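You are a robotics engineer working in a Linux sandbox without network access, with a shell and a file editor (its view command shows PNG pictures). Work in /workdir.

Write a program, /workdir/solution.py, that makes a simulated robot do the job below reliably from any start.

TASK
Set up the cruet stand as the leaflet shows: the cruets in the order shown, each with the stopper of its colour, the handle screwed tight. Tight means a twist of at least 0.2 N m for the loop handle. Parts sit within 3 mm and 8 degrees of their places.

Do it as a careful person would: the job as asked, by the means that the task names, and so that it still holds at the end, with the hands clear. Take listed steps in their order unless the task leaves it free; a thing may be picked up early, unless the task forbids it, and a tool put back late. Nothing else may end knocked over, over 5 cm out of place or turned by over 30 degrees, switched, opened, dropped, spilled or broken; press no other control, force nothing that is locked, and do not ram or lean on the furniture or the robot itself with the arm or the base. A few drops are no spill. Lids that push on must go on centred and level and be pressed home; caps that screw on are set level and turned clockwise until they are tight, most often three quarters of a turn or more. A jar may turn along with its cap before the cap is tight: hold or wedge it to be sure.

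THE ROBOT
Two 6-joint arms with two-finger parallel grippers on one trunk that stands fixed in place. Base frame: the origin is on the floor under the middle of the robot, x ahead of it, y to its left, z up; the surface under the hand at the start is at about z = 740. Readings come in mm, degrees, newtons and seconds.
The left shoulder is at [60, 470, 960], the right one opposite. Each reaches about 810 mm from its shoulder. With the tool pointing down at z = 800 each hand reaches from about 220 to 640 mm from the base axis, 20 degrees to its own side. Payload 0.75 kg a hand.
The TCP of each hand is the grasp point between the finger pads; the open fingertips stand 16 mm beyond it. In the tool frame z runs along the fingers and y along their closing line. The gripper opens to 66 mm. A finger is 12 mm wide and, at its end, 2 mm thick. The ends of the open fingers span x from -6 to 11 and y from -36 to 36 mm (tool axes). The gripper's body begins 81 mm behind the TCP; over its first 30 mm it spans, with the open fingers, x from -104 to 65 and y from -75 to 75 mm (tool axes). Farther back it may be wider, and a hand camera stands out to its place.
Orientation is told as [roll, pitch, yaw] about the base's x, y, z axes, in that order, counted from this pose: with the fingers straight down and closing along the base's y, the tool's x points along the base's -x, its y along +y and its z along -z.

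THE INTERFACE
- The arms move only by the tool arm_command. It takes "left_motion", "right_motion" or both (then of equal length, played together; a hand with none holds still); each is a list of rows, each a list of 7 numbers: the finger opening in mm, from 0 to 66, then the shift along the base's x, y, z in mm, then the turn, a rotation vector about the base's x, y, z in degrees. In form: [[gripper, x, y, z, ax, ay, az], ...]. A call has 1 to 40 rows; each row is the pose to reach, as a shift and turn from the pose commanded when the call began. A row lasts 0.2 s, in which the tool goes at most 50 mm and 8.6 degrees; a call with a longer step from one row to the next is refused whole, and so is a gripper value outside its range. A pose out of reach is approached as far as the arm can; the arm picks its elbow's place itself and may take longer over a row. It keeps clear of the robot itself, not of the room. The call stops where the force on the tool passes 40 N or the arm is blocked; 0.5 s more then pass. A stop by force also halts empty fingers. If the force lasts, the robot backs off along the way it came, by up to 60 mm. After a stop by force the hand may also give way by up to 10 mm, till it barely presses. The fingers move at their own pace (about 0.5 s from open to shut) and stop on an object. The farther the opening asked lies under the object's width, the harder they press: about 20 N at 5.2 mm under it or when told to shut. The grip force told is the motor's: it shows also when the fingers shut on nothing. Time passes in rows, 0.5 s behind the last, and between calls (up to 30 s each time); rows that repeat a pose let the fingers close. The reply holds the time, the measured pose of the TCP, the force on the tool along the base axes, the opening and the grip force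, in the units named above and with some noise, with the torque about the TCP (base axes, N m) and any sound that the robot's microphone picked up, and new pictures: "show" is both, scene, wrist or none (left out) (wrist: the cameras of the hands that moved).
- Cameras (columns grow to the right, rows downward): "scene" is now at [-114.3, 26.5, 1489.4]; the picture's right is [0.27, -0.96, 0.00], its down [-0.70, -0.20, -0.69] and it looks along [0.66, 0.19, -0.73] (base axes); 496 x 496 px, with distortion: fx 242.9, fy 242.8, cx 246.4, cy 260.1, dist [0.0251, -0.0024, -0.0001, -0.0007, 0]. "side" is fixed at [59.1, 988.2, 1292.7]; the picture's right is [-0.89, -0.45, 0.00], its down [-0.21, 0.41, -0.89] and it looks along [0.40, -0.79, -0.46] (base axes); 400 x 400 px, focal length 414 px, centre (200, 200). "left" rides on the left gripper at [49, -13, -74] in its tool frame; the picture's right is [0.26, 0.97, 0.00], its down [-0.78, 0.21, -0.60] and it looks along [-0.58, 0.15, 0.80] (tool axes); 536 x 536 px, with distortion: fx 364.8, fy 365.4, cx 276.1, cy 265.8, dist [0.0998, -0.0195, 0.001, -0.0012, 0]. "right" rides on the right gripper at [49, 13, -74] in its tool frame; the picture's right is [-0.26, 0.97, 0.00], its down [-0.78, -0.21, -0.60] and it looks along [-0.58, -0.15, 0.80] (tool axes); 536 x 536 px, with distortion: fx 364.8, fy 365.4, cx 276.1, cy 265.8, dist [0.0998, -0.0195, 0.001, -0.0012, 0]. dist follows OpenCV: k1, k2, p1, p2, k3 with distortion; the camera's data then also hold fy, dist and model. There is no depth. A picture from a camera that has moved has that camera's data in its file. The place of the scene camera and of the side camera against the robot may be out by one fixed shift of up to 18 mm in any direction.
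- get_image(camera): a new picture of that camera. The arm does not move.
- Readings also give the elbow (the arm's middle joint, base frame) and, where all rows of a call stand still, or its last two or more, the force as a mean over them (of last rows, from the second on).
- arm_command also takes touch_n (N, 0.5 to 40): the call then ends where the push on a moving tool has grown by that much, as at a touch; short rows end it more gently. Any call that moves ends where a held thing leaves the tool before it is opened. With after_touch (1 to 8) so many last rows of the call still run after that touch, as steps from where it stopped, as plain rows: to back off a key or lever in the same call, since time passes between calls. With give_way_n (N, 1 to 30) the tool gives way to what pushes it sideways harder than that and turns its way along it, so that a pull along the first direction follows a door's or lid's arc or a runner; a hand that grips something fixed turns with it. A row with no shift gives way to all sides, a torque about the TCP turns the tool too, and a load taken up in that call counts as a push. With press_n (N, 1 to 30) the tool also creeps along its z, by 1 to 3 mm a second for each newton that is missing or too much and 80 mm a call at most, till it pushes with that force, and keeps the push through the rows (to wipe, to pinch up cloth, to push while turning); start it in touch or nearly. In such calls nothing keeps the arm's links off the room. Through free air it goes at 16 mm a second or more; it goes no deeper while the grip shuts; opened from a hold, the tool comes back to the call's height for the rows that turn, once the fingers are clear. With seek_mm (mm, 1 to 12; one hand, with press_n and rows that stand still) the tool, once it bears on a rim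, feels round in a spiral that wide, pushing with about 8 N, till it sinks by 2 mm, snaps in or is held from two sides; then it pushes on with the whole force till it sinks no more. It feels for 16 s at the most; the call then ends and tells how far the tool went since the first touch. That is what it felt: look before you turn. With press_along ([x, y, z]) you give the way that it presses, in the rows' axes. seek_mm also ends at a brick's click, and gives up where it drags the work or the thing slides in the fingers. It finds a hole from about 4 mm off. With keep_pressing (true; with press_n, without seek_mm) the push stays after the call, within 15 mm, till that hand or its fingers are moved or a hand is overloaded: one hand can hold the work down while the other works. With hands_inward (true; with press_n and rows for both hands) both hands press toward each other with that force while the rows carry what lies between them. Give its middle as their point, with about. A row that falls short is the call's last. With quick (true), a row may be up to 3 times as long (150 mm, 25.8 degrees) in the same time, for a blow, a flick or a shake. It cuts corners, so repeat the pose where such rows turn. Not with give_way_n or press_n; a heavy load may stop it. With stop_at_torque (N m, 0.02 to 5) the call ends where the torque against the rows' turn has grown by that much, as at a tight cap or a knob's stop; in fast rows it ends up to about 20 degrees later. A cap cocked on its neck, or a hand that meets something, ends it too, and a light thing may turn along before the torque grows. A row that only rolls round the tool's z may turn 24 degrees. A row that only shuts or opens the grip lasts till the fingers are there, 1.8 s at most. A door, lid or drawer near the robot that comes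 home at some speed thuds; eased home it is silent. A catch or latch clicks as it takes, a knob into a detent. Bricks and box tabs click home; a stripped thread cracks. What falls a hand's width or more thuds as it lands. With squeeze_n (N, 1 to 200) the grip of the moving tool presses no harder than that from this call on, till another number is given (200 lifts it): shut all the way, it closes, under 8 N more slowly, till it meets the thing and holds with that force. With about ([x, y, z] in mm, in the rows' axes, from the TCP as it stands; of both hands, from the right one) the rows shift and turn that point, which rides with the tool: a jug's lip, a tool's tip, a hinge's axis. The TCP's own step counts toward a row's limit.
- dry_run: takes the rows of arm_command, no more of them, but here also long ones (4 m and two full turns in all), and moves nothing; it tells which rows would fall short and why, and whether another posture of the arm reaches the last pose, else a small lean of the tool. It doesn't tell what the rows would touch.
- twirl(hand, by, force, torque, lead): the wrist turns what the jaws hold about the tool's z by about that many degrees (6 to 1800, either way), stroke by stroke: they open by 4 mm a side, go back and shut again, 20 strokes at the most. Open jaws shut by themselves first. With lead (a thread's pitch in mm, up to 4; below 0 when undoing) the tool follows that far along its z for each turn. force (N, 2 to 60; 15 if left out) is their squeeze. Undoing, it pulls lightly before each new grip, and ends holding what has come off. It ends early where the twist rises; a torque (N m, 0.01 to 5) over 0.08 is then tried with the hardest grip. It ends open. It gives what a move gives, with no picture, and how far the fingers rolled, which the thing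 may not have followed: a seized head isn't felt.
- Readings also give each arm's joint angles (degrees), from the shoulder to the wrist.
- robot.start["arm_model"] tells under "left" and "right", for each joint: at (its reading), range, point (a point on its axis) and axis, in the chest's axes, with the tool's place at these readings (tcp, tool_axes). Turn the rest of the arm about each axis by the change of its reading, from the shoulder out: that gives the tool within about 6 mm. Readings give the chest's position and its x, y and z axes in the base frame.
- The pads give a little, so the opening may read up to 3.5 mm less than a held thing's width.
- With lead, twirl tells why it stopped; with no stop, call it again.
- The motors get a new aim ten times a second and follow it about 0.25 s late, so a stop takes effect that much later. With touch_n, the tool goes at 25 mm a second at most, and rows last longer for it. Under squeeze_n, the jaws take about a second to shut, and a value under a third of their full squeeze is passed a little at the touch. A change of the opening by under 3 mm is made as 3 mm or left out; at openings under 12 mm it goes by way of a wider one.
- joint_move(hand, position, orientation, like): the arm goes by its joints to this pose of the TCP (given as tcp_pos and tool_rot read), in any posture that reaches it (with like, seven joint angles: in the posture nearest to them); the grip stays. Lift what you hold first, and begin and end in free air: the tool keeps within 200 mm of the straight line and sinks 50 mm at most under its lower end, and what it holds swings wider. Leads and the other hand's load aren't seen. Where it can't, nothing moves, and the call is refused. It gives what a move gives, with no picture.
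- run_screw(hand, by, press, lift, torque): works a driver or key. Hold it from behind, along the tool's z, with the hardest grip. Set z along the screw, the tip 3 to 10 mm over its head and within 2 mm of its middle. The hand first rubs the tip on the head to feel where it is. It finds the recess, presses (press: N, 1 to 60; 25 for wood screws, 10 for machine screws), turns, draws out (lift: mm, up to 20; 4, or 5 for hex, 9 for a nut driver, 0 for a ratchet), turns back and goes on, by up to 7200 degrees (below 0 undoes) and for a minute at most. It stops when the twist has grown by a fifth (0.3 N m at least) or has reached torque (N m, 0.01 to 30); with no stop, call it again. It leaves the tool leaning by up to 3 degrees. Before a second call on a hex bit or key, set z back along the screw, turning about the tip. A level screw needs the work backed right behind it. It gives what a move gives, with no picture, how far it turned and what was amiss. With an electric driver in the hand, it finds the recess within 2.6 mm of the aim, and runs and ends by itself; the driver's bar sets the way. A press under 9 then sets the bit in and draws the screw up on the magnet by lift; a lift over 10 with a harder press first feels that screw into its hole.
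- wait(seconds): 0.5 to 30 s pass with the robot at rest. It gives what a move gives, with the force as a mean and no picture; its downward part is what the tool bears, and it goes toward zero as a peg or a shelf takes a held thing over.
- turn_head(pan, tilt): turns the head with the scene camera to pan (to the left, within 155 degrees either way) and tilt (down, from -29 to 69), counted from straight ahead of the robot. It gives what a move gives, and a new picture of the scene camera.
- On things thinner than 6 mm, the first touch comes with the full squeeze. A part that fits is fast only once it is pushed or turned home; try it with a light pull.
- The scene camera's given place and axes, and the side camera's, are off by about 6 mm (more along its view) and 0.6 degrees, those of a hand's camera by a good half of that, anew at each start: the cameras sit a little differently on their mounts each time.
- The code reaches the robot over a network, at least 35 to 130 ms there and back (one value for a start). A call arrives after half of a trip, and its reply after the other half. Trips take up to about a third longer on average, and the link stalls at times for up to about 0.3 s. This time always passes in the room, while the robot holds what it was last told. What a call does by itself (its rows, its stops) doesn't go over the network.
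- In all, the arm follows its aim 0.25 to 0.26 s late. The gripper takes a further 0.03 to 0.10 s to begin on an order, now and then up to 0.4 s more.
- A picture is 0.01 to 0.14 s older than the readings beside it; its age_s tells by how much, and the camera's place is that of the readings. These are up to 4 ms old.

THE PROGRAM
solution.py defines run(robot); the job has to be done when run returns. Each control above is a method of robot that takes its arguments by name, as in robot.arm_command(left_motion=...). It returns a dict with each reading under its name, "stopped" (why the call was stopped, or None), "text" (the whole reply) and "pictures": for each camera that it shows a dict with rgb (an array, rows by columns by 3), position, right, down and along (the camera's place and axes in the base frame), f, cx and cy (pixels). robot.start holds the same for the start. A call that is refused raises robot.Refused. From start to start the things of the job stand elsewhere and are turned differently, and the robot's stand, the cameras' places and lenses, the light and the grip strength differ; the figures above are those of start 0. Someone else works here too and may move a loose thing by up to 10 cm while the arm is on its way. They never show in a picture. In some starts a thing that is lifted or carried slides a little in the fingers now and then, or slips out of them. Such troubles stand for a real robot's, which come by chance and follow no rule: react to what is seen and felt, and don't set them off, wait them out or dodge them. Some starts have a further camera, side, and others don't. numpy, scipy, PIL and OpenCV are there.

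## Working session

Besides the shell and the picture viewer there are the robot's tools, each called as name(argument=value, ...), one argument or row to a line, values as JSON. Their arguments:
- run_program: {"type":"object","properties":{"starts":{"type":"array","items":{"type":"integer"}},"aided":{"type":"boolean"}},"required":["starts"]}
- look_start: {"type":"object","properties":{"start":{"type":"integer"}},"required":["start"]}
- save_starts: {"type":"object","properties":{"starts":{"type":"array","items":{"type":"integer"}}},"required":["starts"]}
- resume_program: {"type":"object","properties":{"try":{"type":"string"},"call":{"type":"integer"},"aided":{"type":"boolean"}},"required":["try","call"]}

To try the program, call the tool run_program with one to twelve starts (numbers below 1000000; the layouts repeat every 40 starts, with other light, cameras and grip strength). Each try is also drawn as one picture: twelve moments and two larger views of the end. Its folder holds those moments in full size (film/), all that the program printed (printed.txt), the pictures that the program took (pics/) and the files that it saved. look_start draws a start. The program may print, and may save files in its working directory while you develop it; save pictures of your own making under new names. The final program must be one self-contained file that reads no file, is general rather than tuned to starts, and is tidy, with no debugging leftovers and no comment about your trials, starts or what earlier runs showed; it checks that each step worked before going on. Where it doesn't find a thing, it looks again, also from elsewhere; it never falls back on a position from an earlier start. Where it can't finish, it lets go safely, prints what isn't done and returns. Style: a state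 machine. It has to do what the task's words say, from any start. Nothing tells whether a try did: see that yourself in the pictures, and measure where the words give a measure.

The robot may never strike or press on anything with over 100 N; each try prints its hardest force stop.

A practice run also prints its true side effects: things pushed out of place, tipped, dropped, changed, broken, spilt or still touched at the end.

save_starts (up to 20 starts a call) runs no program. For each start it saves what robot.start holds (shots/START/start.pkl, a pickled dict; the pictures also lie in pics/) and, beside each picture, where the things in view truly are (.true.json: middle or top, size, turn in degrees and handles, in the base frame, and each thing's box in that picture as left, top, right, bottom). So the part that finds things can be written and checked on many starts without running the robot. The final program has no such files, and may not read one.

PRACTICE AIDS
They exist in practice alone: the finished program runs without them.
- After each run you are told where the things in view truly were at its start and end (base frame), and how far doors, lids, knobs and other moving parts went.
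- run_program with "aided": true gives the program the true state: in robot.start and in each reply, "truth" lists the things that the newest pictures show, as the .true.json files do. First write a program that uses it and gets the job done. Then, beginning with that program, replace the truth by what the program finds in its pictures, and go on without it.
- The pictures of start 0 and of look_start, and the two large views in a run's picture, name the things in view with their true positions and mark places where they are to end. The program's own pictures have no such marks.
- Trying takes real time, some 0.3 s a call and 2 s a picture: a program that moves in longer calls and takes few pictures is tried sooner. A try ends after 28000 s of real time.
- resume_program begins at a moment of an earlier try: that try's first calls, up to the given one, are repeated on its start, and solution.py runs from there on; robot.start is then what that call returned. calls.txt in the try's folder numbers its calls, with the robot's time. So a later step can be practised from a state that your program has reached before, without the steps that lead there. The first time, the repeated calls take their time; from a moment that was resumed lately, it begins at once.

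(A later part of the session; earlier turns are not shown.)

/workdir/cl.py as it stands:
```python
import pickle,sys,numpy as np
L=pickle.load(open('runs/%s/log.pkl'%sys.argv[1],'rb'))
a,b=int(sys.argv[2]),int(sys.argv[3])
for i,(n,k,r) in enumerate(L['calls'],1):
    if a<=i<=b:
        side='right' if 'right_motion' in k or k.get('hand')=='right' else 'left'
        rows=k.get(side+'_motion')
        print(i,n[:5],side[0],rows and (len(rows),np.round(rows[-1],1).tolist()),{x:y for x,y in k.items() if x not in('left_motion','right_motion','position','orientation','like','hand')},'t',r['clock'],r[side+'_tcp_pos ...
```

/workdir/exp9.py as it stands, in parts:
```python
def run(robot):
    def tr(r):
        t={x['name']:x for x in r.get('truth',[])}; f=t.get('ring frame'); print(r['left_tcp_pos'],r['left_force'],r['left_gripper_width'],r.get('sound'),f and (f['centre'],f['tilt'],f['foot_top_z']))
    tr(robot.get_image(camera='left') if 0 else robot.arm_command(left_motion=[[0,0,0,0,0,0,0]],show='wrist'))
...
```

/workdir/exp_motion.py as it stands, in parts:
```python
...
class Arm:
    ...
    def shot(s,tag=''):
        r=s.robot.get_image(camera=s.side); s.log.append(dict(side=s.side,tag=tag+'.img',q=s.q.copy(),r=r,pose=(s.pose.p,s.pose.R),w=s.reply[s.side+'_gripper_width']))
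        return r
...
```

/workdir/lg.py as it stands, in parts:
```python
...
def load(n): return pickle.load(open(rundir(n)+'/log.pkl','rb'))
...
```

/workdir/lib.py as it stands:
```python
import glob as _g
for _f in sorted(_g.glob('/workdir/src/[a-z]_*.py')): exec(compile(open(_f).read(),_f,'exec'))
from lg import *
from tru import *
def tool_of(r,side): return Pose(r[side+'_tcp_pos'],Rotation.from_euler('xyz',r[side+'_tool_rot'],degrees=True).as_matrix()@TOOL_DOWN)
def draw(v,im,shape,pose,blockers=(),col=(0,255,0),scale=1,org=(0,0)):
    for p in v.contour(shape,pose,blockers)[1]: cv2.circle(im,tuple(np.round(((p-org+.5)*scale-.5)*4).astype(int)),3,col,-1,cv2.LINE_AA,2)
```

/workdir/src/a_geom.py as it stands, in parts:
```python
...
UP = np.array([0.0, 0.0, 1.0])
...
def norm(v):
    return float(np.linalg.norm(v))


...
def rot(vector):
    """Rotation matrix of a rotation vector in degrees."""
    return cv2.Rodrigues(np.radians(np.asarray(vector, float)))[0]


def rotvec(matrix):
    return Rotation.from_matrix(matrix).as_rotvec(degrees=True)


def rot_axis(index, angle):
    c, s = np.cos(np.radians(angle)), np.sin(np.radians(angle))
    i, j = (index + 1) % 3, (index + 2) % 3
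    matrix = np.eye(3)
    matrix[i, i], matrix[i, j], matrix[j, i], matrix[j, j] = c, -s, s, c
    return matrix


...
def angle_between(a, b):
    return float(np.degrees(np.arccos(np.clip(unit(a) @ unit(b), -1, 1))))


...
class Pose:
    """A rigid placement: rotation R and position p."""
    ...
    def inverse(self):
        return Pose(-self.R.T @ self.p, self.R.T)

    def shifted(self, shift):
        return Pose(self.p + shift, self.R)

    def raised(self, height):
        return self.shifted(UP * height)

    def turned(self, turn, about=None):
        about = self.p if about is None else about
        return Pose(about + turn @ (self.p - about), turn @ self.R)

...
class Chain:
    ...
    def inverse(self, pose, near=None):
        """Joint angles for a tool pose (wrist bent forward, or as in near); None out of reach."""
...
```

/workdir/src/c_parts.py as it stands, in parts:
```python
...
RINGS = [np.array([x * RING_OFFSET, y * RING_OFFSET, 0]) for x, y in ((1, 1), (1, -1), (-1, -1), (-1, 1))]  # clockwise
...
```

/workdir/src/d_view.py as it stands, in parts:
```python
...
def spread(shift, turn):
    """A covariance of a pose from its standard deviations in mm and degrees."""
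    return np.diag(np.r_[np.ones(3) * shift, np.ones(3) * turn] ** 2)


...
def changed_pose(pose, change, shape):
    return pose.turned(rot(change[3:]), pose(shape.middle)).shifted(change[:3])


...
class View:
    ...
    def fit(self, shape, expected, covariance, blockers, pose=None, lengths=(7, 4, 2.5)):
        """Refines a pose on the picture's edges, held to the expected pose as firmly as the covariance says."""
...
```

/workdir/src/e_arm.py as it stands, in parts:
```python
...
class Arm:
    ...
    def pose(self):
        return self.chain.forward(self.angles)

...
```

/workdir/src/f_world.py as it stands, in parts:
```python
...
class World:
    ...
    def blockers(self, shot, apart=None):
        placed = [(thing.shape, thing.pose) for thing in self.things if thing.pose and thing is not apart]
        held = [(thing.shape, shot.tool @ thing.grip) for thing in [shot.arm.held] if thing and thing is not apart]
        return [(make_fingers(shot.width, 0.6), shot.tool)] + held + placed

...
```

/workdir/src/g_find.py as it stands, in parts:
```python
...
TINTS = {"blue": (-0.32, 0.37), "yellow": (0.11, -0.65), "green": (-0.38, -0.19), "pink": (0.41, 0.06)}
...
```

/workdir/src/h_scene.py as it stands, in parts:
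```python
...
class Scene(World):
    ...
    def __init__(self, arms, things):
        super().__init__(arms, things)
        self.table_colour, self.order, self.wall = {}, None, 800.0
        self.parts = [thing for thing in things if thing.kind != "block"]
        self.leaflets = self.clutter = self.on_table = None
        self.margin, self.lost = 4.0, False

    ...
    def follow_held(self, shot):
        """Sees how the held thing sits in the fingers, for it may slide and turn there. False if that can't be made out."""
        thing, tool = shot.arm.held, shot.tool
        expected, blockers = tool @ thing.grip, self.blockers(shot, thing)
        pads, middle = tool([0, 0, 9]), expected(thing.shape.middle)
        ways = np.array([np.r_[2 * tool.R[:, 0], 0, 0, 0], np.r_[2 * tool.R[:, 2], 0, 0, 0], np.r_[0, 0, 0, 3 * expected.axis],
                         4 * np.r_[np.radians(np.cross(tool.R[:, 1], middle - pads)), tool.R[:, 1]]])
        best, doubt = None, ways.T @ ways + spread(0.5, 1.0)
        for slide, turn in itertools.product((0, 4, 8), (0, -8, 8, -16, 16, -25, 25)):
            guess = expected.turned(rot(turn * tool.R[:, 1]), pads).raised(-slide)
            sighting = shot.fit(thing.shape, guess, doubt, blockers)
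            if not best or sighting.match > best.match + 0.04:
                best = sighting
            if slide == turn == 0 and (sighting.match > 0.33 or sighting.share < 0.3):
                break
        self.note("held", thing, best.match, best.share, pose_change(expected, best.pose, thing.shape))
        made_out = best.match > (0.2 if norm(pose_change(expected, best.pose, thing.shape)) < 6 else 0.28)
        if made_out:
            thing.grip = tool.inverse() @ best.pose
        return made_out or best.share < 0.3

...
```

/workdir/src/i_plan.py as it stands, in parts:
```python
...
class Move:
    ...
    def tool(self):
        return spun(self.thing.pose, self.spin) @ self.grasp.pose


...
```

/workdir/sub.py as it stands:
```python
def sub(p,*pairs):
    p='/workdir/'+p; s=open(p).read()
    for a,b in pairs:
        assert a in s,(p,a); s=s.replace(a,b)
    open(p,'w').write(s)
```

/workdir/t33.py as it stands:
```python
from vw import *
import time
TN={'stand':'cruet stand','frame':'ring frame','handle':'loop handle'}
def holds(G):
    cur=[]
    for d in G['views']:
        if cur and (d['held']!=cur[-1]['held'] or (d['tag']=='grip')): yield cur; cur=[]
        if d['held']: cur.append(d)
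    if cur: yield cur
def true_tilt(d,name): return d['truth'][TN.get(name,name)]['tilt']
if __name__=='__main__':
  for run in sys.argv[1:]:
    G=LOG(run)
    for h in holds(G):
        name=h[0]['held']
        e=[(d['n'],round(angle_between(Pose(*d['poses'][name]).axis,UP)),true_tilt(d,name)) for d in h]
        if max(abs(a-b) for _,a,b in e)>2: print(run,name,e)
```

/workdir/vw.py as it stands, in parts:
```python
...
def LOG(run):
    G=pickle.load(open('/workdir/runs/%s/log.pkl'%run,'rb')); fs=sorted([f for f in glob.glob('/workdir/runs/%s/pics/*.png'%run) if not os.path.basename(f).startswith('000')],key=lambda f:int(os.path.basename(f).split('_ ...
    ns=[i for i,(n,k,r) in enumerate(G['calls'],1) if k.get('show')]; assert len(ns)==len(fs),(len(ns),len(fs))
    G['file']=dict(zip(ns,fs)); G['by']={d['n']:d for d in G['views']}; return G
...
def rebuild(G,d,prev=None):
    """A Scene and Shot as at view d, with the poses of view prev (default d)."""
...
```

View /workdir/v/a.jpg

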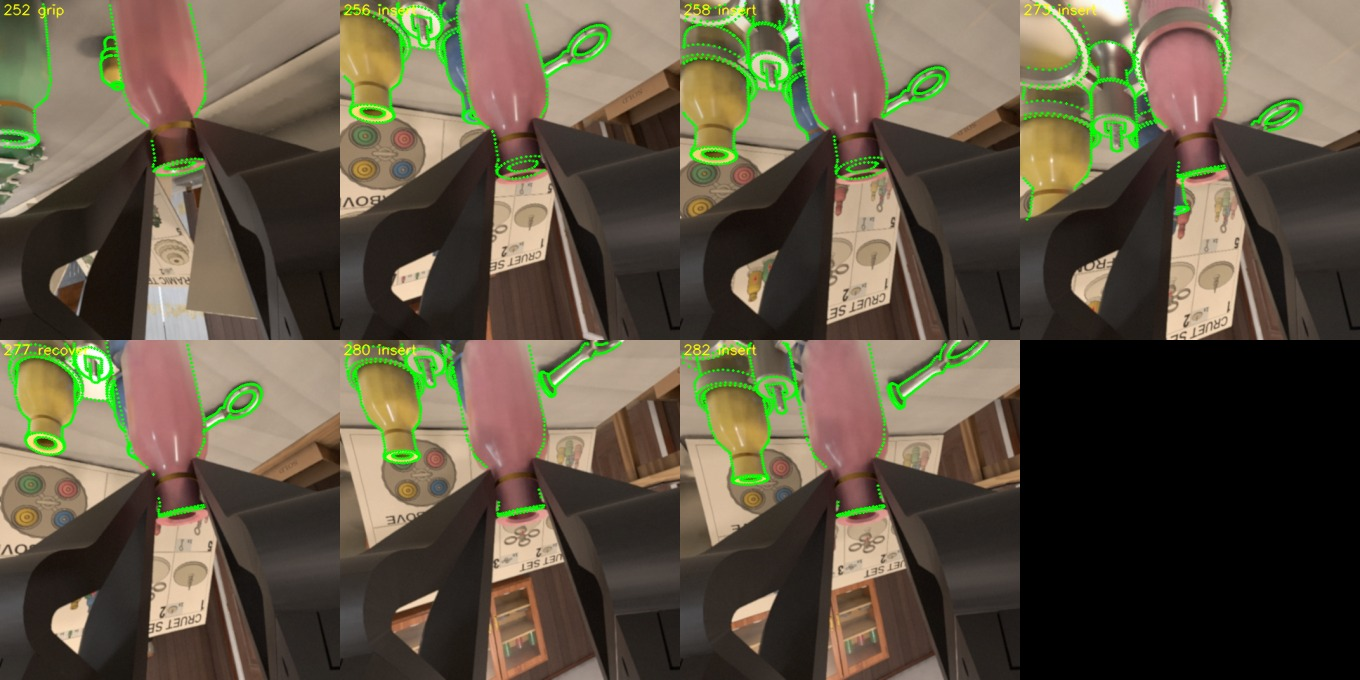

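```bash
cd /workdir && cat > fin.py <<'E'
from vw import *
# final truth of the parts against their places
def final(run):
    G=pickle.load(open('/workdir/runs/%s/log.pkl'%run,'rb')); T=G['views'][-1]['truth']
    if not T: return print(run,'no truth')
    s=T['cruet stand']; f=T['ring frame']; c=np.array(s['centre'][:2]); rings=[c+(rot_axis(2,f['yaw'])@r)[:2] for r in RINGS]; o=[]
    for k in TINTS:
        a,b=T[k+' cruet'],T[k+' stopper']; d=[norm(r-a['centre'][:2]) for r in rings]
        o.append('%s r%d %.1f t%d z%d | %.1f t%d z%d'%(k[0],np.argmin(d),min(d),a['tilt'],a['foot_top_z'][0],norm(np.subtract(b['centre'],a['centre'])[:2]),b['tilt'],b['foot_top_z'][0]))
    h=T['loop handle']
    print(run,'frame z%d t%d'%(f['foot_top_z'][0],f['tilt']),' ; '.join(o),'; handle %.1f t%d z%d'%(norm(c-h['centre'][:2]),h['tilt'],h['foot_top_z'][0]))
for run in sys.argv[1:]: final(run)
E
python3 fin.py 027_start{1,4,5,6,7,32}; python3 - <<'E'
import pickle
G=pickle.load(open('/workdir/runs/027_start5/log.pkl','rb'))
print([(d['n'],d['truth']['pink cruet']['tilt'],d['truth']['pink cruet']['centre']) for d in G['views'] if 310<d['n']<470][::2])
print(G['views'][-1]['truth']['pink cruet'])
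E
```

```text
027_start1 frame z782 t0 b r2 1.7 t0 z756 | 0.0 t0 z832 ; y r3 0.9 t0 z756 | 0.0 t0 z832 ; g r0 0.7 t0 z756 | 0.0 t0 z832 ; p r1 1.6 t0 z756 | 1.0 t0 z832 ; handle 0.0 t0 z804
027_start4 frame z782 t0 b r3 0.6 t0 z756 | 518.2 t0 z740 ; y r1 289.8 t0 z740 | 187.5 t0 z740 ; g r1 0.4 t0 z756 | 166.4 t0 z740 ; p r1 215.0 t0 z740 | 207.4 t90 z735 ; handle 161.5 t96 z730
027_start5 frame z782 t0 b r1 0.7 t0 z756 | 0.0 t0 z832 ; y r2 0.7 t0 z756 | 354.1 t0 z740 ; g r3 0.9 t0 z756 | 150.6 t104 z856 ; p r0 0.9 t0 z756 | 1.0 t0 z832 ; handle 171.8 t96 z730
027_start6 frame z782 t0 b r1 0.7 t0 z756 | 1.0 t0 z832 ; y r2 0.7 t0 z756 | 0.0 t0 z832 ; g r3 0.4 t0 z756 | 1.0 t0 z832 ; p r0 0.4 t0 z756 | 0.0 t0 z832 ; handle 145.1 t0 z884
027_start7 frame z782 t0 b r2 1.3 t0 z756 | 0.0 t0 z832 ; y r3 0.8 t0 z756 | 1.0 t0 z832 ; g r0 1.0 t0 z756 | 0.0 t0 z832 ; p r1 0.8 t0 z756 | 0.0 t0 z832 ; handle 248.6 t96 z730
027_start32 frame z782 t0 b r2 0.4 t0 z756 | 0.0 t0 z832 ; y r3 0.7 t0 z756 | 0.0 t0 z832 ; g r0 0.4 t0 z756 | 0.0 t0 z832 ; p r1 1.3 t0 z756 | 0.0 t0 z832 ; handle 0.0 t0 z804
[(318, 9, [385.0, 122.0, 803.0]), (326, 6, [387.0, 124.0, 802.0]), (332, 6, [387.0, 124.0, 802.0]), (339, 6, [387.0, 124.0, 802.0]), (347, 0, [389.0, 124.0, 801.0]), (356, 0, [389.0, 124.0, 801.0]), (362, 0, [389.0, 124.0, 801.0]), (369, 0, [389.0, 124.0, 801.0]), (385, 0, [389.0, 124.0, 801.0]), (394, 0, [389.0, 124.0, 801.0]), (400, 0, [389.0, 124.0, 801.0]), (404, 0, [389.0, 124.0, 801.0]), (408, 0, [389.0, 124.0, 801.0]), (412, 0, [389.0, 124.0, 801.0]), (416, 0, [389.0, 124.0, 801.0]), (420, 0, [389.0, 124.0, 801.0]), (425, 0, [389.0, 124.0, 801.0]), (432, 0, [389.0, 124.0, 801.0]), (442, 1, [389.0, 124.0, 801.0]), (451, 0, [389.0, 124.0, 801.0]), (457, 0, [389.0, 124.0, 801.0])]
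{'name': 'pink cruet', 'centre': [389.0, 124.0, 801.0], 'size': [38.0, 38.0, 90.0], 'yaw': 145.0, 'tilt': 0, 'foot_top_z': [756.0, 846.0]}
```

```bash
cd /workdir && cat > t34.py <<'E'
from t33 import *
G=LOG('027_start5')
d0=G['by'][252]; g0=Pose(*d0['tool']).inverse()@Pose(*d0['poses']['pink cruet'])
for n in (256,258,273,277,293):
    d=G['by'][n]; sc,shot,T=rebuild(G,d); th=T['pink cruet']; tool=shot.tool; ex=tool@g0; pads=tool([0,0,9]); bl=sc.blockers(shot,th); mid=ex(th.shape.middle)
    ways=np.array([np.r_[2*tool.R[:,0],0,0,0],np.r_[2*tool.R[:,2],0,0,0],np.r_[0,0,0,3*ex.axis],2.5*np.r_[np.radians(np.cross(tool.R[:,1],mid-pads)),tool.R[:,1]]])
    res=[]; t0=time.time()
    for dx,dz,turn in itertools.product((-3,0,3),(-3,0,3),(-16,-8,0,8,16)):
        g=ex.turned(rot(turn*tool.R[:,1]),pads).shifted(tool.R@[dx,0,dz]); s=shot.fit(th.shape,g,ways.T@ways+spread(.5,1),bl)
        gg=tool.inverse()@s.pose; res.append((round(s.match,2),(dx,dz,turn),(gg([0,0,78.5])-g0([0,0,78.5])).round(1),rotvec(gg.R@g0.R.T).round(),round(angle_between(s.pose.axis,UP))))
    print(n,'true tilt',true_tilt(d,'pink cruet'),'gravity in tool',(-UP@tool.R).round(1),(time.time()-t0)/45)
    for r in sorted(res,key=lambda r:-r[0])[:12:2]: print('   ',r)
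E
python3 t34.py
```

```text
256 true tilt 2 gravity in tool [0.6 0.  0.8] 0.010371001561482747
    (0.62, (-3, -3, -8), array([-5.8, -0.3,  0.5]), array([-0., -3.,  0.]), 2)
    (0.62, (-3, 0, 0), array([-6. , -0.3,  0.8]), array([-0., -3.,  0.]), 2)
    (0.41, (-3, 3, 8), array([-4.4, -0.3,  3.2]), array([-0.,  9., -1.]), 10)
    (0.4, (-3, 3, 16), array([-3.9, -0.2,  2.6]), array([-0., 10., -2.]), 11)
    (0.39, (0, -3, -8), array([-1.8,  0.9, -1.7]), array([ 2., -8.,  0.]), 8)
    (0.38, (-3, 0, 16), array([-3.1, -0.1,  0.6]), array([-0., 13., -3.]), 14)
258 true tilt 6 gravity in tool [ 0.5 -0.   0.8] 0.009742630852593316
    (0.6, (-3, -3, -8), array([-5.5, -0.3,  0. ]), array([-0., -3.,  0.]), 5)
    (0.6, (-3, 0, 0), array([-5.5, -0.3,  0.1]), array([-0., -3.,  0.]), 6)
    (0.42, (-3, 3, 8), array([-5.5, -0.5,  4.6]), array([0., 8., 1.]), 16)
    (0.39, (-3, 3, 0), array([-3.9, -0.5,  2.5]), array([-1., -2.,  0.]), 6)
    (0.38, (3, -3, -8), array([-0.8,  0.3,  0.3]), array([ 1., -8.,  0.]), 1)
    (0.37, (0, 0, -8), array([-2.2,  0.3,  1. ]), array([ 1., -7.,  0.]), 2)
273 true tilt 3 gravity in tool [ 0.5 -0.   0.8] 0.009765132268269857
    (0.59, (-3, -3, -8), array([-5.4, -0.2, -0.4]), array([-0., -5.,  0.]), 3)
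    (0.49, (-3, 0, -8), array([-3.9, -0.1, -1.7]), array([ 0., -7.,  0.]), 1)
    (0.43, (-3, 0, 8), array([-4.2, -0.4,  3.2]), array([0., 9., 1.]), 16)
    (0.43, (0, 0, 8), array([-2.9, -0.7,  1.6]), array([0., 8., 2.]), 16)
    (0.36, (0, -3, 8), array([-2.3,  0.6, -0.5]), array([-0., 12., -0.]), 20)
    (0.32, (-3, -3, -16), array([-3.3,  0.4, -2.8]), array([  1., -16.,   1.]), 8)
277 true tilt 2 gravity in tool [ 0.5 -0.   0.9] 0.010685475667317708
    (0.61, (-3, -3, -8), array([-6.2, -0.3,  0.4]), array([ 0., -7.,  0.]), 2)
    (0.43, (-3, -3, 0), array([-3.6,  0.1, -2.7]), array([ 1., -5., -0.]), 4)
    (0.41, (-3, 0, 8), array([-2.4, -0.8,  1.4]), array([-0.,  9., -1.]), 17)
    (0.41, (0, 0, 8), array([-2.3, -0.9,  1.3]), array([ 0.,  8., -0.]), 17)
    (0.37, (0, -3, -8), array([-3.2,  0.6, -0.7]), array([  2., -10.,   1.]), 2)
    (0.36, (0, 0, 16), array([-1.8, -0.2,  2. ]), array([-1., 14., -3.]), 22)
293 true tilt 12 gravity in tool [ 0.8 -0.   0.6] 0.010832458072238498
    (0.58, (-3, -3, -8), array([-5.9, -0.1,  0.3]), array([ 1., -2., -0.]), 13)
    (0.58, (-3, 0, 0), array([-6.1, -0.2,  0.6]), array([ 1., -2., -0.]), 13)
    (0.42, (-3, 0, -8), array([-3.1,  0.8, -2. ]), array([ 3., -7.,  0.]), 18)
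    (0.39, (-3, 3, 8), array([-3.9, -0.4,  1.9]), array([-0.,  9., -1.]), 2)
    (0.38, (-3, 0, 8), array([-2.3,  0.5, -0.4]), array([-0.,  9., -1.]), 2)
    (0.38, (3, -3, -8), array([-0.8,  0.6, -0.8]), array([ 3., -8.,  1.]), 19)
```

```bash
cd /workdir && python3 - <<'E'
from sub import sub
sub('src/h_scene.py',('''        pads, middle = tool([0, 0, 9]), expected(thing.shape.middle)
        ways = np.array([np.r_[2 * tool.R[:, 0], 0, 0, 0], np.r_[2 * tool.R[:, 2], 0, 0, 0], np.r_[0, 0, 0, 3 * expected.axis],
                         4 * np.r_[np.radians(np.cross(tool.R[:, 1], middle - pads)), tool.R[:, 1]]])
        best, doubt = None, ways.T @ ways + spread(0.5, 1.0)
        for slide, turn in itertools.product((0, 4, 8), (0, -8, 8, -16, 16, -25, 25)):
            guess = expected.turned(rot(turn * tool.R[:, 1]), pads).raised(-slide)
            sighting = shot.fit(thing.shape, guess, doubt, blockers)
            if not best or sighting.match > best.match + 0.04:
                best = sighting
            if slide == turn == 0 and (sighting.match > 0.33 or sighting.share < 0.3):
                break
''','''        pads, (x, y, z) = tool([0, 0, 9]), tool.R.T
        ways = np.array([np.r_[2 * x, 0, 0, 0], np.r_[2 * z, 0, 0, 0], np.r_[0, 0, 0, 3 * expected.axis],
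                         3 * np.r_[np.radians(np.cross(y, expected(thing.shape.middle) - pads)), y]])
        doubt = ways.T @ ways + spread(0.5, 1.0)

        def worth(sighting):
            moved = sighting.pose @ expected.inverse()
            return sighting.match - 0.006 * norm(moved(pads) - pads) - 0.003 * abs(rotvec(moved.R) @ y)

        best = shot.fit(thing.shape, expected, doubt, blockers)
        if best.match < 0.52 and best.share > 0.3:
            guesses = (expected.turned(rot(turn * y), pads).shifted(across * x + along * z) for across, along, turn
                       in itertools.product((-7, -3.5, 0, 3.5, 7), (-6, -3, 0, 3, 6, 9), range(-24, 25, 8)))
            other = max((shot.fit(thing.shape, guess, doubt, blockers) for guess in guesses), key=worth)
            best = other if worth(other) > worth(best) + 0.03 else best
'''))
E
cat > t35.py <<'E'
from t33 import *
for run in sys.argv[1:]:
    G=LOG(run); t0=time.time(); N=0
    for h in holds(G):
        name=h[0]['held']; g=None; e=[]; flag=False
        if name=='stand': continue
        for d in h[:9]:
            sc,shot,T=rebuild(G,d); th=T[name]
            if g: th.grip=g
            old=th.grip; notes=[]; sc.note=lambda *a:notes.append(a); ok=sc.follow_held(shot); g=th.grip; N+=1
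            est=round(angle_between((shot.tool@g).axis,UP)); tt=true_tilt(d,name); mv=g@old.inverse(); sh=mv([0,0,9])-[0,0,9]
            big=norm(sh)>2 or abs(rotvec(mv.R)[1])>3
            e.append('%d m%.2f %d/%d%s%s'%(d['n'],notes[0][2],est,tt,' [%.0f %.0f r%.0f]'%(sh[0],sh[2],rotvec(mv.R)[1]) if big else '','' if ok else ' NO')); flag|=big or abs(est-tt)>2 or not ok
        if flag: print(run,name,' | '.join(e))
    print(run,N,'views',round(time.time()-t0),'s')
E
(python3 t35.py 027_start{1,4,5} 022_start{1,4} > o1.txt 2>&1 & python3 t35.py 027_start{6,7,32} 022_start{5,6} > o2.txt 2>&1; wait); cat o1.txt o2.txt | cut -c1-250
```

```text
027_start1 blue cruet 121 m0.60 1/1 | 125 m0.59 1/1 | 127 m0.57 0/0 | 138 m0.55 0/1 [-1 2 r1]
027_start1 blue stopper 388 m0.50 84/89 | 392 m0.48 83/81 [1 -2 r7]
027_start1 55 views 83 s
027_start4 12 views 27 s
027_start5 frame 120 m0.53 1/1 | 124 m0.38 1/0 [1 5 r-0] | 126 m0.57 2/2 | 135 m0.51 0/0
027_start5 yellow cruet 216 m0.63 1/1 | 220 m0.53 1/0 [-1 2 r-1] | 222 m0.51 0/1 | 236 m0.62 6/3 [-1 1 r7]
027_start5 pink cruet 252 m0.53 1/1 | 256 m0.63 2/2 [-6 1 r-3] | 258 m0.62 5/6 | 273 m0.59 3/3 | 277 m0.62 2/2 | 280 m0.60 14/14 | 282 m0.56 15/15 | 293 m0.58 13/12 [-0 -0 r5] | 297 m0.59 12/12
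027_start5 green stopper 465 m0.51 89/89 | 470 m0.51 92/90 | 474 m0.50 91/90 | 478 m0.52 92/91 | 482 m0.51 94/91 | 485 m0.53 93/92 | 489 m0.51 93/92 | 492 m0.50 93/92 | 495 m0.50 93/93
027_start5 46 views 58 s
022_start1 green cruet 208 m0.48 1/1 | 212 m0.49 0/0 | 214 m0.46 0/0 | 228 m0.56 4/4 [0 -0 r6] | 232 m0.54 4/4 | 235 m0.55 2/2 | 237 m0.54 2/2 | 245 m0.56 5/5 [-0 -0 r5]
022_start1 pink stopper 334 m0.42 1/0 | 338 m0.39 0/1 | 340 m0.42 0/1 | 350 m0.38 3/2 [-0 0 r4]
022_start1 green stopper 370 m0.39 1/0 | 374 m0.48 0/1 | 376 m0.44 1/0 | 385 m0.41 3/2 [-0 -0 r4] | 389 m0.49 4/3 | 392 m0.47 1/1 | 394 m0.40 0/0 | 402 m0.40 2/2 [-0 -0 r3]
022_start1 46 views 64 s
022_start4 frame 62 m0.53 0/0 | 66 m0.60 1/1 [-0 7 r-0] | 68 m0.59 0/0 | 80 m0.54 0/0
022_start4 blue cruet 97 m0.48 1/1 | 101 m0.48 1/1 | 103 m0.51 1/0 | 113 m0.51 2/3 [-1 2 r4]
022_start4 green cruet 132 m0.46 0/0 | 136 m0.45 1/0 | 138 m0.47 0/1 | 147 m0.51 3/3 [0 -0 r4]
022_start4 green stopper 305 m0.47 1/0 | 309 m0.39 1/1 | 311 m0.36 0/0 | 317 m0.45 2/2 [-0 0 r4]
022_start4 31 views 48 s
027_start6 blue cruet 76 m0.55 0/0 | 80 m0.50 1/1 | 82 m0.53 0/1 | 88 m0.49 2/2 [0 -0 r3]
027_start6 pink cruet 176 m0.49 1/1 | 180 m0.53 1/1 | 182 m0.55 0/0 | 198 m0.53 3/3 [0 0 r3]
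027_start6 blue stopper 312 m0.50 94/89 | 316 m0.53 74/72
027_start6 handle 448 m0.28 94/94 [-2 1 r2] | 452 m0.33 1/1
027_start6 55 views 82 s
027_start7 yellow cruet 301 m0.57 0/1 | 305 m0.56 0/1 | 307 m0.55 0/0 | 319 m0.53 3/3 [0 -0 r4]
027_start7 57 views 54 s
027_start32 frame 141 m0.52 0/0 | 145 m0.30 1/0 [1 4 r-0] | 147 m0.30 0/0 | 158 m0.28 4/4 [0 -1 r3] | 162 m0.35 6/4 | 165 m0.51 0/0 | 167 m0.55 0/0 | 180 m0.52 3/3 | 184 m0.54 3/3
027_start32 yellow stopper 573 m0.39 1/0 | 577 m0.40 1/0 | 579 m0.39 0/1 | 592 m0.36 2/1 [2 -2 r2]
027_start32 54 views 98 s
022_start5 frame 58 m0.54 0/0 | 62 m0.54 0/0 [1 3 r-0]
022_start5 frame 120 m0.52 0/0 | 124 m0.57 1/0 | 126 m0.56 0/0 | 137 m0.54 5/4 [0 -1 r6] | 141 m0.57 4/4 | 144 m0.56 0/0 | 146 m0.56 0/0 | 154 m0.49 0/0
022_start5 yellow cruet 259 m0.56 1/0 | 263 m0.61 0/0 | 265 m0.59 0/0 | 281 m0.56 2/2 [-0 0 r3]
022_start5 green stopper 403 m0.48 1/0 | 407 m0.49 0/1 | 409 m0.46 0/1 | 422 m0.42 2/2 [-0 -0 r4]
022_start5 handle 517 m0.47 98/95 | 521 m0.45 96/93
022_start5 handle 574 m0.46 1/1 | 578 m0.48 0/0 [0 -2 r0] | 580 m0.52 0/0 | 597 m0.16 3/5 NO | 601 m0.21 2/5 NO | 604 m0.16 31/34 NO | 606 m0.23 30/41 NO | 621 m0.27 31/42 NO | 625 m0.18 30/41 NO
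022_start5 65 views 97 s
022_start6 blue cruet 84 m0.55 0/1 | 88 m0.50 0/0 | 90 m0.56 0/0 | 106 m0.51 3/3 [0 -0 r4]
022_start6 16 views 8 s
```

```bash
cd /workdir && cat > t34.py <<'E'
from t33 import *
def dense(run,name,n0,ns,h):
  G=LOG(run); rng=np.random.default_rng(0)
  d0=G['by'][n0]; g0=Pose(*d0['tool']).inverse()@Pose(*d0['poses'][name])
  for n in ns:
    d=G['by'][n]; sc,shot,T=rebuild(G,d); th=T[name]; tool=shot.tool; ex=tool@g0; pads=tool([0,0,9]); bl=sc.blockers(shot,th); mid=ex(th.shape.middle)
    ways=np.array([np.r_[2*tool.R[:,0],0,0,0],np.r_[2*tool.R[:,2],0,0,0],np.r_[0,0,0,3*ex.axis],2.5*np.r_[np.radians(np.cross(tool.R[:,1],mid-pads)),tool.R[:,1]]])
    res=[]; t0=time.time()
    for k in range(500):
        dx,dz,turn,sp=rng.normal(0,[4,5,5,3]).round()
        g=ex.turned(rot(turn*tool.R[:,1])@rot(sp*ex.axis),pads).shifted(tool.R@[dx,0,dz]); s=shot.fit(th.shape,g,ways.T@ways+spread(.5,1),bl)
        gg=tool.inverse()@s.pose; res.append((round(s.match,2),np.array([dx,dz,turn,sp]),(gg([0,0,h])-g0([0,0,h])).round(1),rotvec(gg.R@g0.R.T).round(),round(angle_between(s.pose.axis,UP))))
    print(n,'true tilt',true_tilt(d,name),'gravity in tool',(-UP@tool.R).round(1),'w',d['w'],d0['w'])
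    res=sorted(res,key=lambda r:-r[0])
    for k in (0,3,8,20,50): print('   ',k,*res[k])
dense('027_start32','frame',141,(145,147),13)
dense('027_start5','frame',120,(124,),13)
dense('022_start5','handle',580,(597,604),77)
E
python3 t34.py
```

```text
145 true tilt 0 gravity in tool [ 0.4 -0.   0.9] w 23.0 23.0
    0 0.57 [2. 2. 1. 2.] [ 1.4 -0.   3.1] [-2. -0. -4.] 0
    3 0.56 [1. 4. 1. 2.] [ 1.3 -0.   3.2] [-2. -0. -4.] 0
    8 0.56 [ 3.  1. -3.  3.] [ 1.4 -0.   3.2] [-2. -0. -4.] 0
    20 0.34 [3. 2. 1. 2.] [ 2.4 -0.2  1.7] [-3.  1. -3.] 2
    50 0.26 [-0.  4. -3. -1.] [-0.4  0.4  5.4] [ 1. -3.  1.] 3
147 true tilt 0 gravity in tool [ 0.4 -0.   0.9] w 23.0 23.0
    0 0.56 [3. 1. 2. 4.] [ 1.4 -0.   3.1] [-2. -0. -4.] 0
    3 0.56 [0. 7. 5. 3.] [ 1.4 -0.   3.2] [-2. -0. -4.] 0
    8 0.56 [ 1.  3. -1.  5.] [ 1.4 -0.   3.2] [-2. -0. -4.] 0
    20 0.32 [3. 3. 2. 2.] [ 2.7 -0.3  1.1] [-2.  2. -3.] 2
    50 0.26 [ 5. -4.  3.  2.] [ 4.  -0.4 -1.2] [-1.  2. -2.] 3
124 true tilt 0 gravity in tool [ 0.3 -0.   1. ] w 22.9 23.1
    0 0.56 [-1.  7. -3.  1.] [ 0.7 -0.   3. ] [-1.  0. -3.] 0
    3 0.56 [-1.  2. -6.  2.] [ 0.7 -0.   2.9] [-1. -0. -3.] 0
    8 0.56 [ 3. -3. -3.  2.] [ 0.7 -0.   2.9] [-1. -0. -3.] 0
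    20 0.56 [1. 3. 3. 1.] [ 0.7 -0.   2.9] [-1.  0. -3.] 0
    50 0.34 [ 3.  1. -2.  0.] [ 2.4 -0.3  1. ] [ 0. -4. -1.] 4
597 true tilt 5 gravity in tool [0. 0. 1.] w 3.1 3.4
    0 0.24 [ 5. -3. -6. -1.] [ 5.5 -0.2 -4.3] [-1. -6.  4.] 8
    3 0.22 [ 1. -3. -2. -3.] [ 0.9  0.2 -3.1] [-0. -3.  5.] 5
    8 0.22 [-2.  2. -3. -2.] [-3.   1.4  2.9] [ 1. -3.  1.] 5
    20 0.21 [ 5. -5. -2. -6.] [ 5.8 -0.3 -4.7] [ 0. -1.  3.] 4
    50 0.2 [ 3. -3. -5.  2.] [ 3.3  0.  -3.5] [-1. -6.  0.] 8
604 true tilt 34 gravity in tool [-0.5 -0.   0.9] w 3.1 3.4
    0 0.22 [ 1. -3. -1. -3.] [ 1.4 -0.2 -4.3] [ 0. -2.  6.] 29
    3 0.22 [-1.  1. -6. -5.] [-0.   0.2  1. ] [ 1. -5.  8.] 26
    8 0.21 [-4. -4.  2.  0.] [-3.4 -0.6 -5.3] [-0.  3.  2.] 34
    20 0.2 [ 2. -2. -0.  1.] [ 3.5 -0.2 -3.7] [-0. -3. -1.] 28
    50 0.18 [ 4. -6.  3. -4.] [ 2.5  0.6 -2.9] [1. 4. 2.] 35
```

```bash
cd /workdir && python3 - <<'E'
from sub import sub
sub('src/h_scene.py',('''        best = shot.fit(thing.shape, expected, doubt, blockers)
        if best.match < 0.52 and best.share > 0.3:
            guesses = (expected.turned(rot(turn * y), pads).shifted(across * x + along * z) for across, along, turn
                       in itertools.product((-7, -3.5, 0, 3.5, 7), (-6, -3, 0, 3, 6, 9), range(-24, 25, 8)))
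            other = max((shot.fit(thing.shape, guess, doubt, blockers) for guess in guesses), key=worth)
            best = other if worth(other) > worth(best) + 0.03 else best
''','''        best = other = shot.fit(thing.shape, expected, doubt, blockers)
        if best.match < 0.52 and best.share > 0.3:
            for count, scatter in ((110, (2.2, 2.2, 1.2, 3.5)), (40, (1.2, 1.2, 1, 1.5)), (20, (0.7, 0.7, 0.7, 0.7))):
                changes = self.dice.normal(0, scatter, (count, 4)) @ ways
                guesses = [changed_pose(other.pose, change, thing.shape) for change in changes]
                other = max([other] + [shot.fit(thing.shape, guess, doubt, blockers) for guess in guesses], key=worth)
            best = other if worth(other) > worth(best) + 0.03 else best
'''),("self.margin, self.lost = 4.0, False","self.margin, self.lost, self.dice = 4.0, False, np.random.default_rng(0)"))
E
(python3 t35.py 027_start{1,4,5} 022_start{1,4} > o1.txt 2>&1 & python3 t35.py 027_start{6,7,32} 022_start{5,6} > o2.txt 2>&1; wait); cat o1.txt o2.txt | grep -v -E "\[-?0 -?0 r[3-6]\]$" | cut -c1-250
```

```text
027_start1 blue stopper 388 m0.51 84/89 | 392 m0.48 84/81 [1 -2 r7]
027_start1 55 views 73 s
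027_start4 12 views 26 s
027_start5 frame 120 m0.53 1/1 | 124 m0.56 0/0 [1 3 r0] | 126 m0.57 2/2 | 135 m0.51 0/0
027_start5 yellow cruet 216 m0.63 1/1 | 220 m0.54 1/0 [-2 2 r-1] | 222 m0.53 0/1 | 236 m0.62 6/3 [-1 1 r7]
027_start5 pink cruet 252 m0.53 1/1 | 256 m0.63 2/2 [-6 1 r-3] | 258 m0.62 5/6 | 273 m0.59 3/3 | 277 m0.62 2/2 | 280 m0.60 14/14 | 282 m0.56 15/15 | 293 m0.58 13/12 [-0 -0 r5] | 297 m0.59 12/12
027_start5 46 views 47 s
022_start1 46 views 47 s
022_start4 frame 62 m0.53 0/0 | 66 m0.60 1/1 [-0 7 r-0] | 68 m0.59 0/0 | 80 m0.54 0/0
022_start4 31 views 39 s
027_start6 yellow cruet 139 m0.61 1/1 | 143 m0.54 0/0 | 145 m0.56 2/1 [-1 2 r-2] | 159 m0.53 1/1
027_start6 blue stopper 312 m0.50 94/89 | 316 m0.53 74/72
027_start6 handle 448 m0.34 96/94 [-2 3 r-0] | 452 m0.43 1/1
027_start6 55 views 74 s
027_start7 57 views 51 s
027_start32 frame 141 m0.52 0/0 | 145 m0.56 0/0 [1 3 r-0] | 147 m0.56 0/0 | 158 m0.55 4/4 [-0 -0 r4] | 162 m0.54 4/4 | 165 m0.53 0/0 | 167 m0.55 0/0 | 180 m0.52 3/3 | 184 m0.54 3/3
027_start32 yellow stopper 573 m0.39 1/0 | 577 m0.40 1/0 | 579 m0.39 0/1 | 592 m0.36 2/1 [2 -2 r2]
027_start32 54 views 63 s
022_start5 frame 58 m0.54 0/0 | 62 m0.54 0/0 [1 3 r-0]
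022_start5 frame 120 m0.52 0/0 | 124 m0.57 1/0 | 126 m0.56 0/0 | 137 m0.54 5/4 [0 -1 r6] | 141 m0.57 4/4 | 144 m0.56 0/0 | 146 m0.56 0/0 | 154 m0.49 0/0
022_start5 handle 517 m0.47 98/95 | 521 m0.49 97/93
022_start5 handle 574 m0.46 1/1 | 578 m0.48 0/0 [0 -2 r0] | 580 m0.52 0/0 | 597 m0.24 3/5 NO | 601 m0.13 2/5 NO | 604 m0.23 31/34 NO | 606 m0.23 30/41 NO | 621 m0.26 31/42 NO | 625 m0.22 30/41 NO
022_start5 65 views 77 s
022_start6 16 views 6 s
```

```bash
cd /workdir && sed -i 's/worth(best) + 0.03/worth(best) + 0.05/' src/h_scene.py && python3 cl.py 027_start7 113 122 | cut -c1-125; python3 cl.py 027_start5 302 313 | cut -c1-125; python3 cl.py 027_start5 185 201 | cut -c1-125; grep -h "entry" runs/027_*/trace.txt | awk '{$1="";print}' | tr '\n' ';' | sed 's/ entry//g; s/  */ /g'
```

```text
113 arm_c l (1, [0.0, 0.0, 0.0, 0.0, 0.0, 0.0, 0.0]) {'show': 'wrist'} t 205.9 [551.5, 274.5, 849.1] F [1.4, 0.1, 1.8] M [0.1
114 arm_c l (2, [0.0, -0.2, -2.7, -5.4, 0.1, 0.4, -0.3]) {} t 207.0 [549.2, 274.2, 840.3] F [-8.2, 1.8, 0.6] M [0.08, 0.08, -
115 arm_c l (2, [0.0, 3.3, 0.8, 2.7, -0.1, -0.5, 0.2]) {} t 208.0 [550.5, 274.0, 840.4] F [-6.5, 1.8, -0.3] M [0.05, 0.15, -0
116 arm_c l (2, [0.0, 1.3, 0.1, 1.2, -0.1, -0.2, 0.0]) {} t 208.9 [553.6, 272.9, 843.4] F [-10.4, 2.4, -1.6] M [0.0, -0.18, 0
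117 arm_c l (2, [0.0, -2.4, 2.1, -3.0, 0.2, 0.6, 0.1]) {} t 209.9 [553.5, 273.2, 843.2] F [1.3, 0.3, 1.8] M [0.06, 0.02, -0.0
118 arm_c l (2, [0.0, -2.6, 0.8, -2.6, 0.1, 0.5, 0.0]) {} t 210.8 [552.1, 274.1, 841.9] F [1.5, -1.2, 1.7] M [0.05, -0.03, 0.
119 arm_c l (2, [0.0, -1.1, -1.2, -0.5, 0.0, 0.1, -0.2]) {} t 211.8 [550.3, 274.6, 839.5] F [1.7, -0.7, 2.2] M [0.08, 0.17, -
120 arm_c l (2, [0.0, 4.0, -1.3, 27.2, -0.8, -2.7, -0.0]) {} t 212.7 [550.4, 274.8, 843.1] F [6.0, -1.8, -4.1] M [-0.09, -0.1
121 arm_c l (2, [0.0, 1.1, -1.6, 1.7, -0.1, -0.3, -0.1]) {} t 213.7 [549.9, 274.2, 843.6] F [1.1, 0.5, -5.4] M [-0.05, -0.16,
122 arm_c l (2, [0.0, 2.0, -0.1, 2.0, -0.1, -0.4, 0.0]) {} t 214.7 [551.3, 273.6, 845.2] F [6.0, -1.4, -4.4] M [0.06, 0.17, -
302 arm_c r (1, [0.0, 0.0, 0.0, 0.0, 0.0, 0.0, 0.0]) {'show': 'wrist'} t 473.9 [382.9, 98.0, 879.6] F [1.2, 1.3, 1.8] M [-0.1
303 arm_c r (2, [0.0, 0.1, 2.2, -3.7, -0.1, 0.0, 0.1]) {} t 475.1 [382.6, 97.3, 872.1] F [-2.4, -7.3, 1.1] M [-0.17, 0.09, -0
304 arm_c r (2, [0.0, 1.0, 3.3, 33.4, 2.8, -1.1, 0.0]) {} t 476.2 [381.2, 99.2, 874.6] F [1.5, 3.1, -4.3] M [-0.17, -0.04, -0
305 arm_c r (2, [0.0, 3.6, -1.3, 1.2, 0.2, -0.1, -0.3]) {} t 477.2 [382.8, 99.8, 877.2] F [2.4, 4.7, -3.7] M [-0.09, 0.08, -0
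306 arm_c r (2, [0.0, -0.7, -3.7, -35.3, -2.9, 1.2, -0.1]) {} t 478.3 [383.7, 98.9, 871.4] F [-4.0, -7.6, 0.2] M [-0.04, -0.0
307 arm_c r (2, [0.0, -1.9, 1.0, 29.6, 2.1, -0.8, 0.2]) {} t 479.4 [383.8, 98.4, 874.1] F [3.1, 7.9, -5.1] M [0.15, -0.06, 0.
308 arm_c r (2, [0.0, -1.7, 1.1, 0.2, 0.0, -0.0, 0.2]) {} t 480.4 [382.5, 98.4, 874.9] F [4.1, 10.8, -3.9] M [-0.14, -0.03, -
309 arm_c r (2, [0.0, 1.6, -0.2, 1.1, 0.2, -0.1, -0.1]) {} t 481.5 [381.8, 98.4, 874.8] F [1.4, 4.1, -4.9] M [-0.11, -0.02, -
310 arm_c r (2, [0.0, 2.2, 0.2, 2.3, 0.3, -0.1, -0.2]) {} t 482.5 [382.7, 98.4, 876.1] F [1.6, 6.1, -5.1] M [-0.12, 0.04, -0.
311 arm_c r (2, [0.0, -0.8, -2.3, -37.4, -2.9, 1.2, -0.0]) {} t 483.6 [382.7, 98.2, 868.1] F [-3.1, -10.7, 0.9] M [0.11, 0.03
312 arm_c r (2, [0.0, 0.7, 1.3, 35.7, 2.7, -1.1, -0.0]) {} t 484.6 [383.3, 99.0, 877.7] F [3.8, 11.1, -3.9] M [0.04, 0.01, 0.
313 arm_c r (2, [0.0, -1.9, -3.1, -38.5, -3.1, 1.2, 0.1]) {} t 485.7 [382.6, 97.4, 867.2] F [0.2, 2.5, 2.2] M [-0.18, -0.03, 
185 arm_c r (2, [42.0, -1.0, 2.5, 0.4, 0.0, -0.1, 0.3]) {} t 316.8 [576.7, -180.1, 847.3] F [-2.4, -3.0, 2.1] M [0.1, 0.0, 0.
186 arm_c r (2, [42.0, -0.4, 2.2, 0.9, 0.1, -0.1, 0.2]) {} t 318.0 [576.3, -179.4, 847.3] F [-6.1, -4.8, 1.3] M [0.0, -0.02, 
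187 arm_c r (2, [42.0, -0.1, 1.5, 0.9, 0.1, -0.1, 0.1]) {} t 319.1 [575.9, -177.5, 847.4] F [-5.0, -4.4, 0.4] M [0.11, -0.09,
188 arm_c r (7, [42.0, 0.7, -2.4, -26.3, 0.1, -0.2, -0.5]) {'touch_n': 16} t 321.1 [576.4, -177.0, 825.1] F [-1.7, -1.9, 1.7]
189 arm_c r (1, [42.0, 0.0, 0.0, 0.0, 0.0, 0.0, 0.0]) {'show': 'wrist'} t 322.0 [576.3, -177.1, 824.8] F [-2.2, -1.5, 1.7] M 
190 arm_c r (2, [42.0, 1.2, -4.2, -1.1, -0.1, 0.1, -0.4]) {} t 323.2 [576.9, -179.8, 822.2] F [-6.0, -4.5, 1.7] M [0.19, -0.0
191 arm_c r (2, [42.0, -1.8, 2.7, -0.3, -0.0, 0.0, 0.3]) {} t 324.2 [576.3, -180.0, 820.2] F [3.7, 2.4, 0.6] M [-0.08, 0.14, 
192 arm_c r (2, [42.0, 2.0, 3.1, 26.0, 1.5, -1.8, 0.1]) {} t 325.3 [575.2, -180.5, 824.1] F [5.1, 3.5, -3.7] M [-0.02, 0.05, 
193 arm_c r (2, [42.0, 1.2, 2.2, 2.6, 0.3, -0.3, 0.1]) {} t 326.4 [575.7, -178.9, 827.2] F [5.4, 4.0, -3.1] M [-0.13, 0.09, -
194 arm_c r (2, [42.0, -4.1, -3.3, -33.2, -2.0, 2.4, 0.0]) {} t 327.4 [575.0, -178.4, 820.9] F [2.4, 1.3, 3.3] M [-0.12, 0.13
195 arm_c r (2, [42.0, 6.0, -1.5, 32.5, 1.9, -2.3, -0.5]) {} t 328.4 [577.2, -179.2, 827.5] F [5.7, 5.2, -3.4] M [0.11, -0.01
196 arm_c r (2, [42.0, -6.7, -2.2, -34.0, -2.1, 2.6, 0.2]) {} t 329.5 [574.6, -181.6, 815.8] F [-4.7, -3.1, 1.5] M [0.15, -0.
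197 arm_c r (2, [42.0, 3.7, 4.8, 32.2, 1.9, -2.4, 0.1]) {} t 330.5 [575.2, -180.8, 825.4] F [9.0, 8.0, -3.2] M [-0.1, 0.11, -
198 arm_c r (2, [42.0, 1.2, 2.4, 2.8, 0.3, -0.4, 0.1]) {} t 331.6 [576.1, -179.8, 827.6] F [-1.9, -2.4, -3.9] M [0.14, -0.12,
199 arm_c r (2, [42.0, -4.1, -2.2, -31.9, -1.9, 2.3, 0.1]) {} t 332.6 [574.7, -179.4, 819.3] F [-2.6, -3.2, 2.4] M [-0.12, 0.
200 arm_c r (2, [42.0, 4.4, 2.1, 32.0, 1.9, -2.3, -0.1]) {} t 333.7 [576.2, -178.3, 826.6] F [5.5, 2.9, -3.4] M [0.07, 0.0, 0
201 arm_c r (2, [42.0, -3.4, -7.1, -34.0, -2.1, 2.5, -0.3]) {} t 334.7 [574.9, -180.2, 819.6] F [-1.6, -0.7, 1.5] M [-0.04, -
 frame [ 0.1 -0.4 38.8]; blue cruet [ 0.5 -1. 38.3]; pink cruet [ 0. -0.2 37.9]; green cruet [-0. -0.4 38.4]; yellow cruet [-0.1 -0.6 37.2]; pink stopper [-0.4 0. 17.9]; green stopper [-0.2 0.3 17.6]; blue stopper [-0.4 -0.1 16.1]; yellow stopper [ 0. 0.2 18.1]; handle [-0.1 -0.2 15.8]; handle [ 0.2 -0.5 16.2]; frame [-0. -0.5 38.5]; frame [-0.5 -0.5 37.1]; frame [-0. 0.3 38.2]; frame [ 0.2 -0.5 38.2]; green cruet [ 0.4 0. 39.5]; pink cruet [ 0.6 -0.1 36.9]; blue cruet [ 0.2 -0.1 36.8]; yellow cruet [-0.7 2. 40.4]; yellow cruet [-1.1 -3.4 30.8]; blue stopper [ 0.5 0.1 18.1]; pink stopper [ 0.3 0. 15.9]; yellow stopper [-1.3 -0.1 13.7]; green stopper [ 0.4 -0.2 17. ]; handle [-0.5 -0.1 15.2]; frame [ 0.5 -0.1 39.1]; blue cruet [-0.3 0.3 37.5]; green cruet [ 0.5 0.1 38.5]; frame [ 0.3 0.2 38.8]; blue cruet [-1.8 2.5 33.2]; yellow cruet [ 0.7 0.1 38.7]; pink cruet [ 0.4 0.5 40.3]; pink cruet [ 0.1 0.3 38.3]; pink cruet [-0.9 -2.3 30.6]; green cruet [ 0.2 -0. 37.1]; blue stopper [ 1.1 1.1 14.5]; pink stopper [-0.2 0.4 15.4]; frame [ 0.3 -0.4 37.1]; blue cruet [-0. 0.4 39.6]; green cruet [-0. -0.3 37.7]; yellow cruet [-0. 0.3 39.4]; pink cruet [-0.5 0.4 41.4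]; yellow stopper [ 0.1 -0.2 15.9]; blue stopper [-0.2 -0.3 18.1]; pink stopper [ 0.2 -0.2 16.1]; green stopper [-0.3 -0.1 15. ]; frame [-0.3 0.2 38. ]; frame [-0.2 -0.3 41.9]; frame [-0.2 0.4 39.9]; frame [ 0.4 0.3 39.6]; frame [ 0.1 0.3 37.2]; frame [-0.4 -0.4 38.3]; pink cruet [-0.1 0. 38.7]; yellow cruet [-0.4 0.3 38.1]; green cruet [-1. -0.1 37.2]; blue cruet [-0.5 -0.2 39.4]; yellow stopper [-0.5 -0.1 17.5]; blue stopper [ 0.3 0.2 17.9]; pink stopper [ 0.4 -0.1 16.7]; green stopper [ 0. -0.5 16.5];
```

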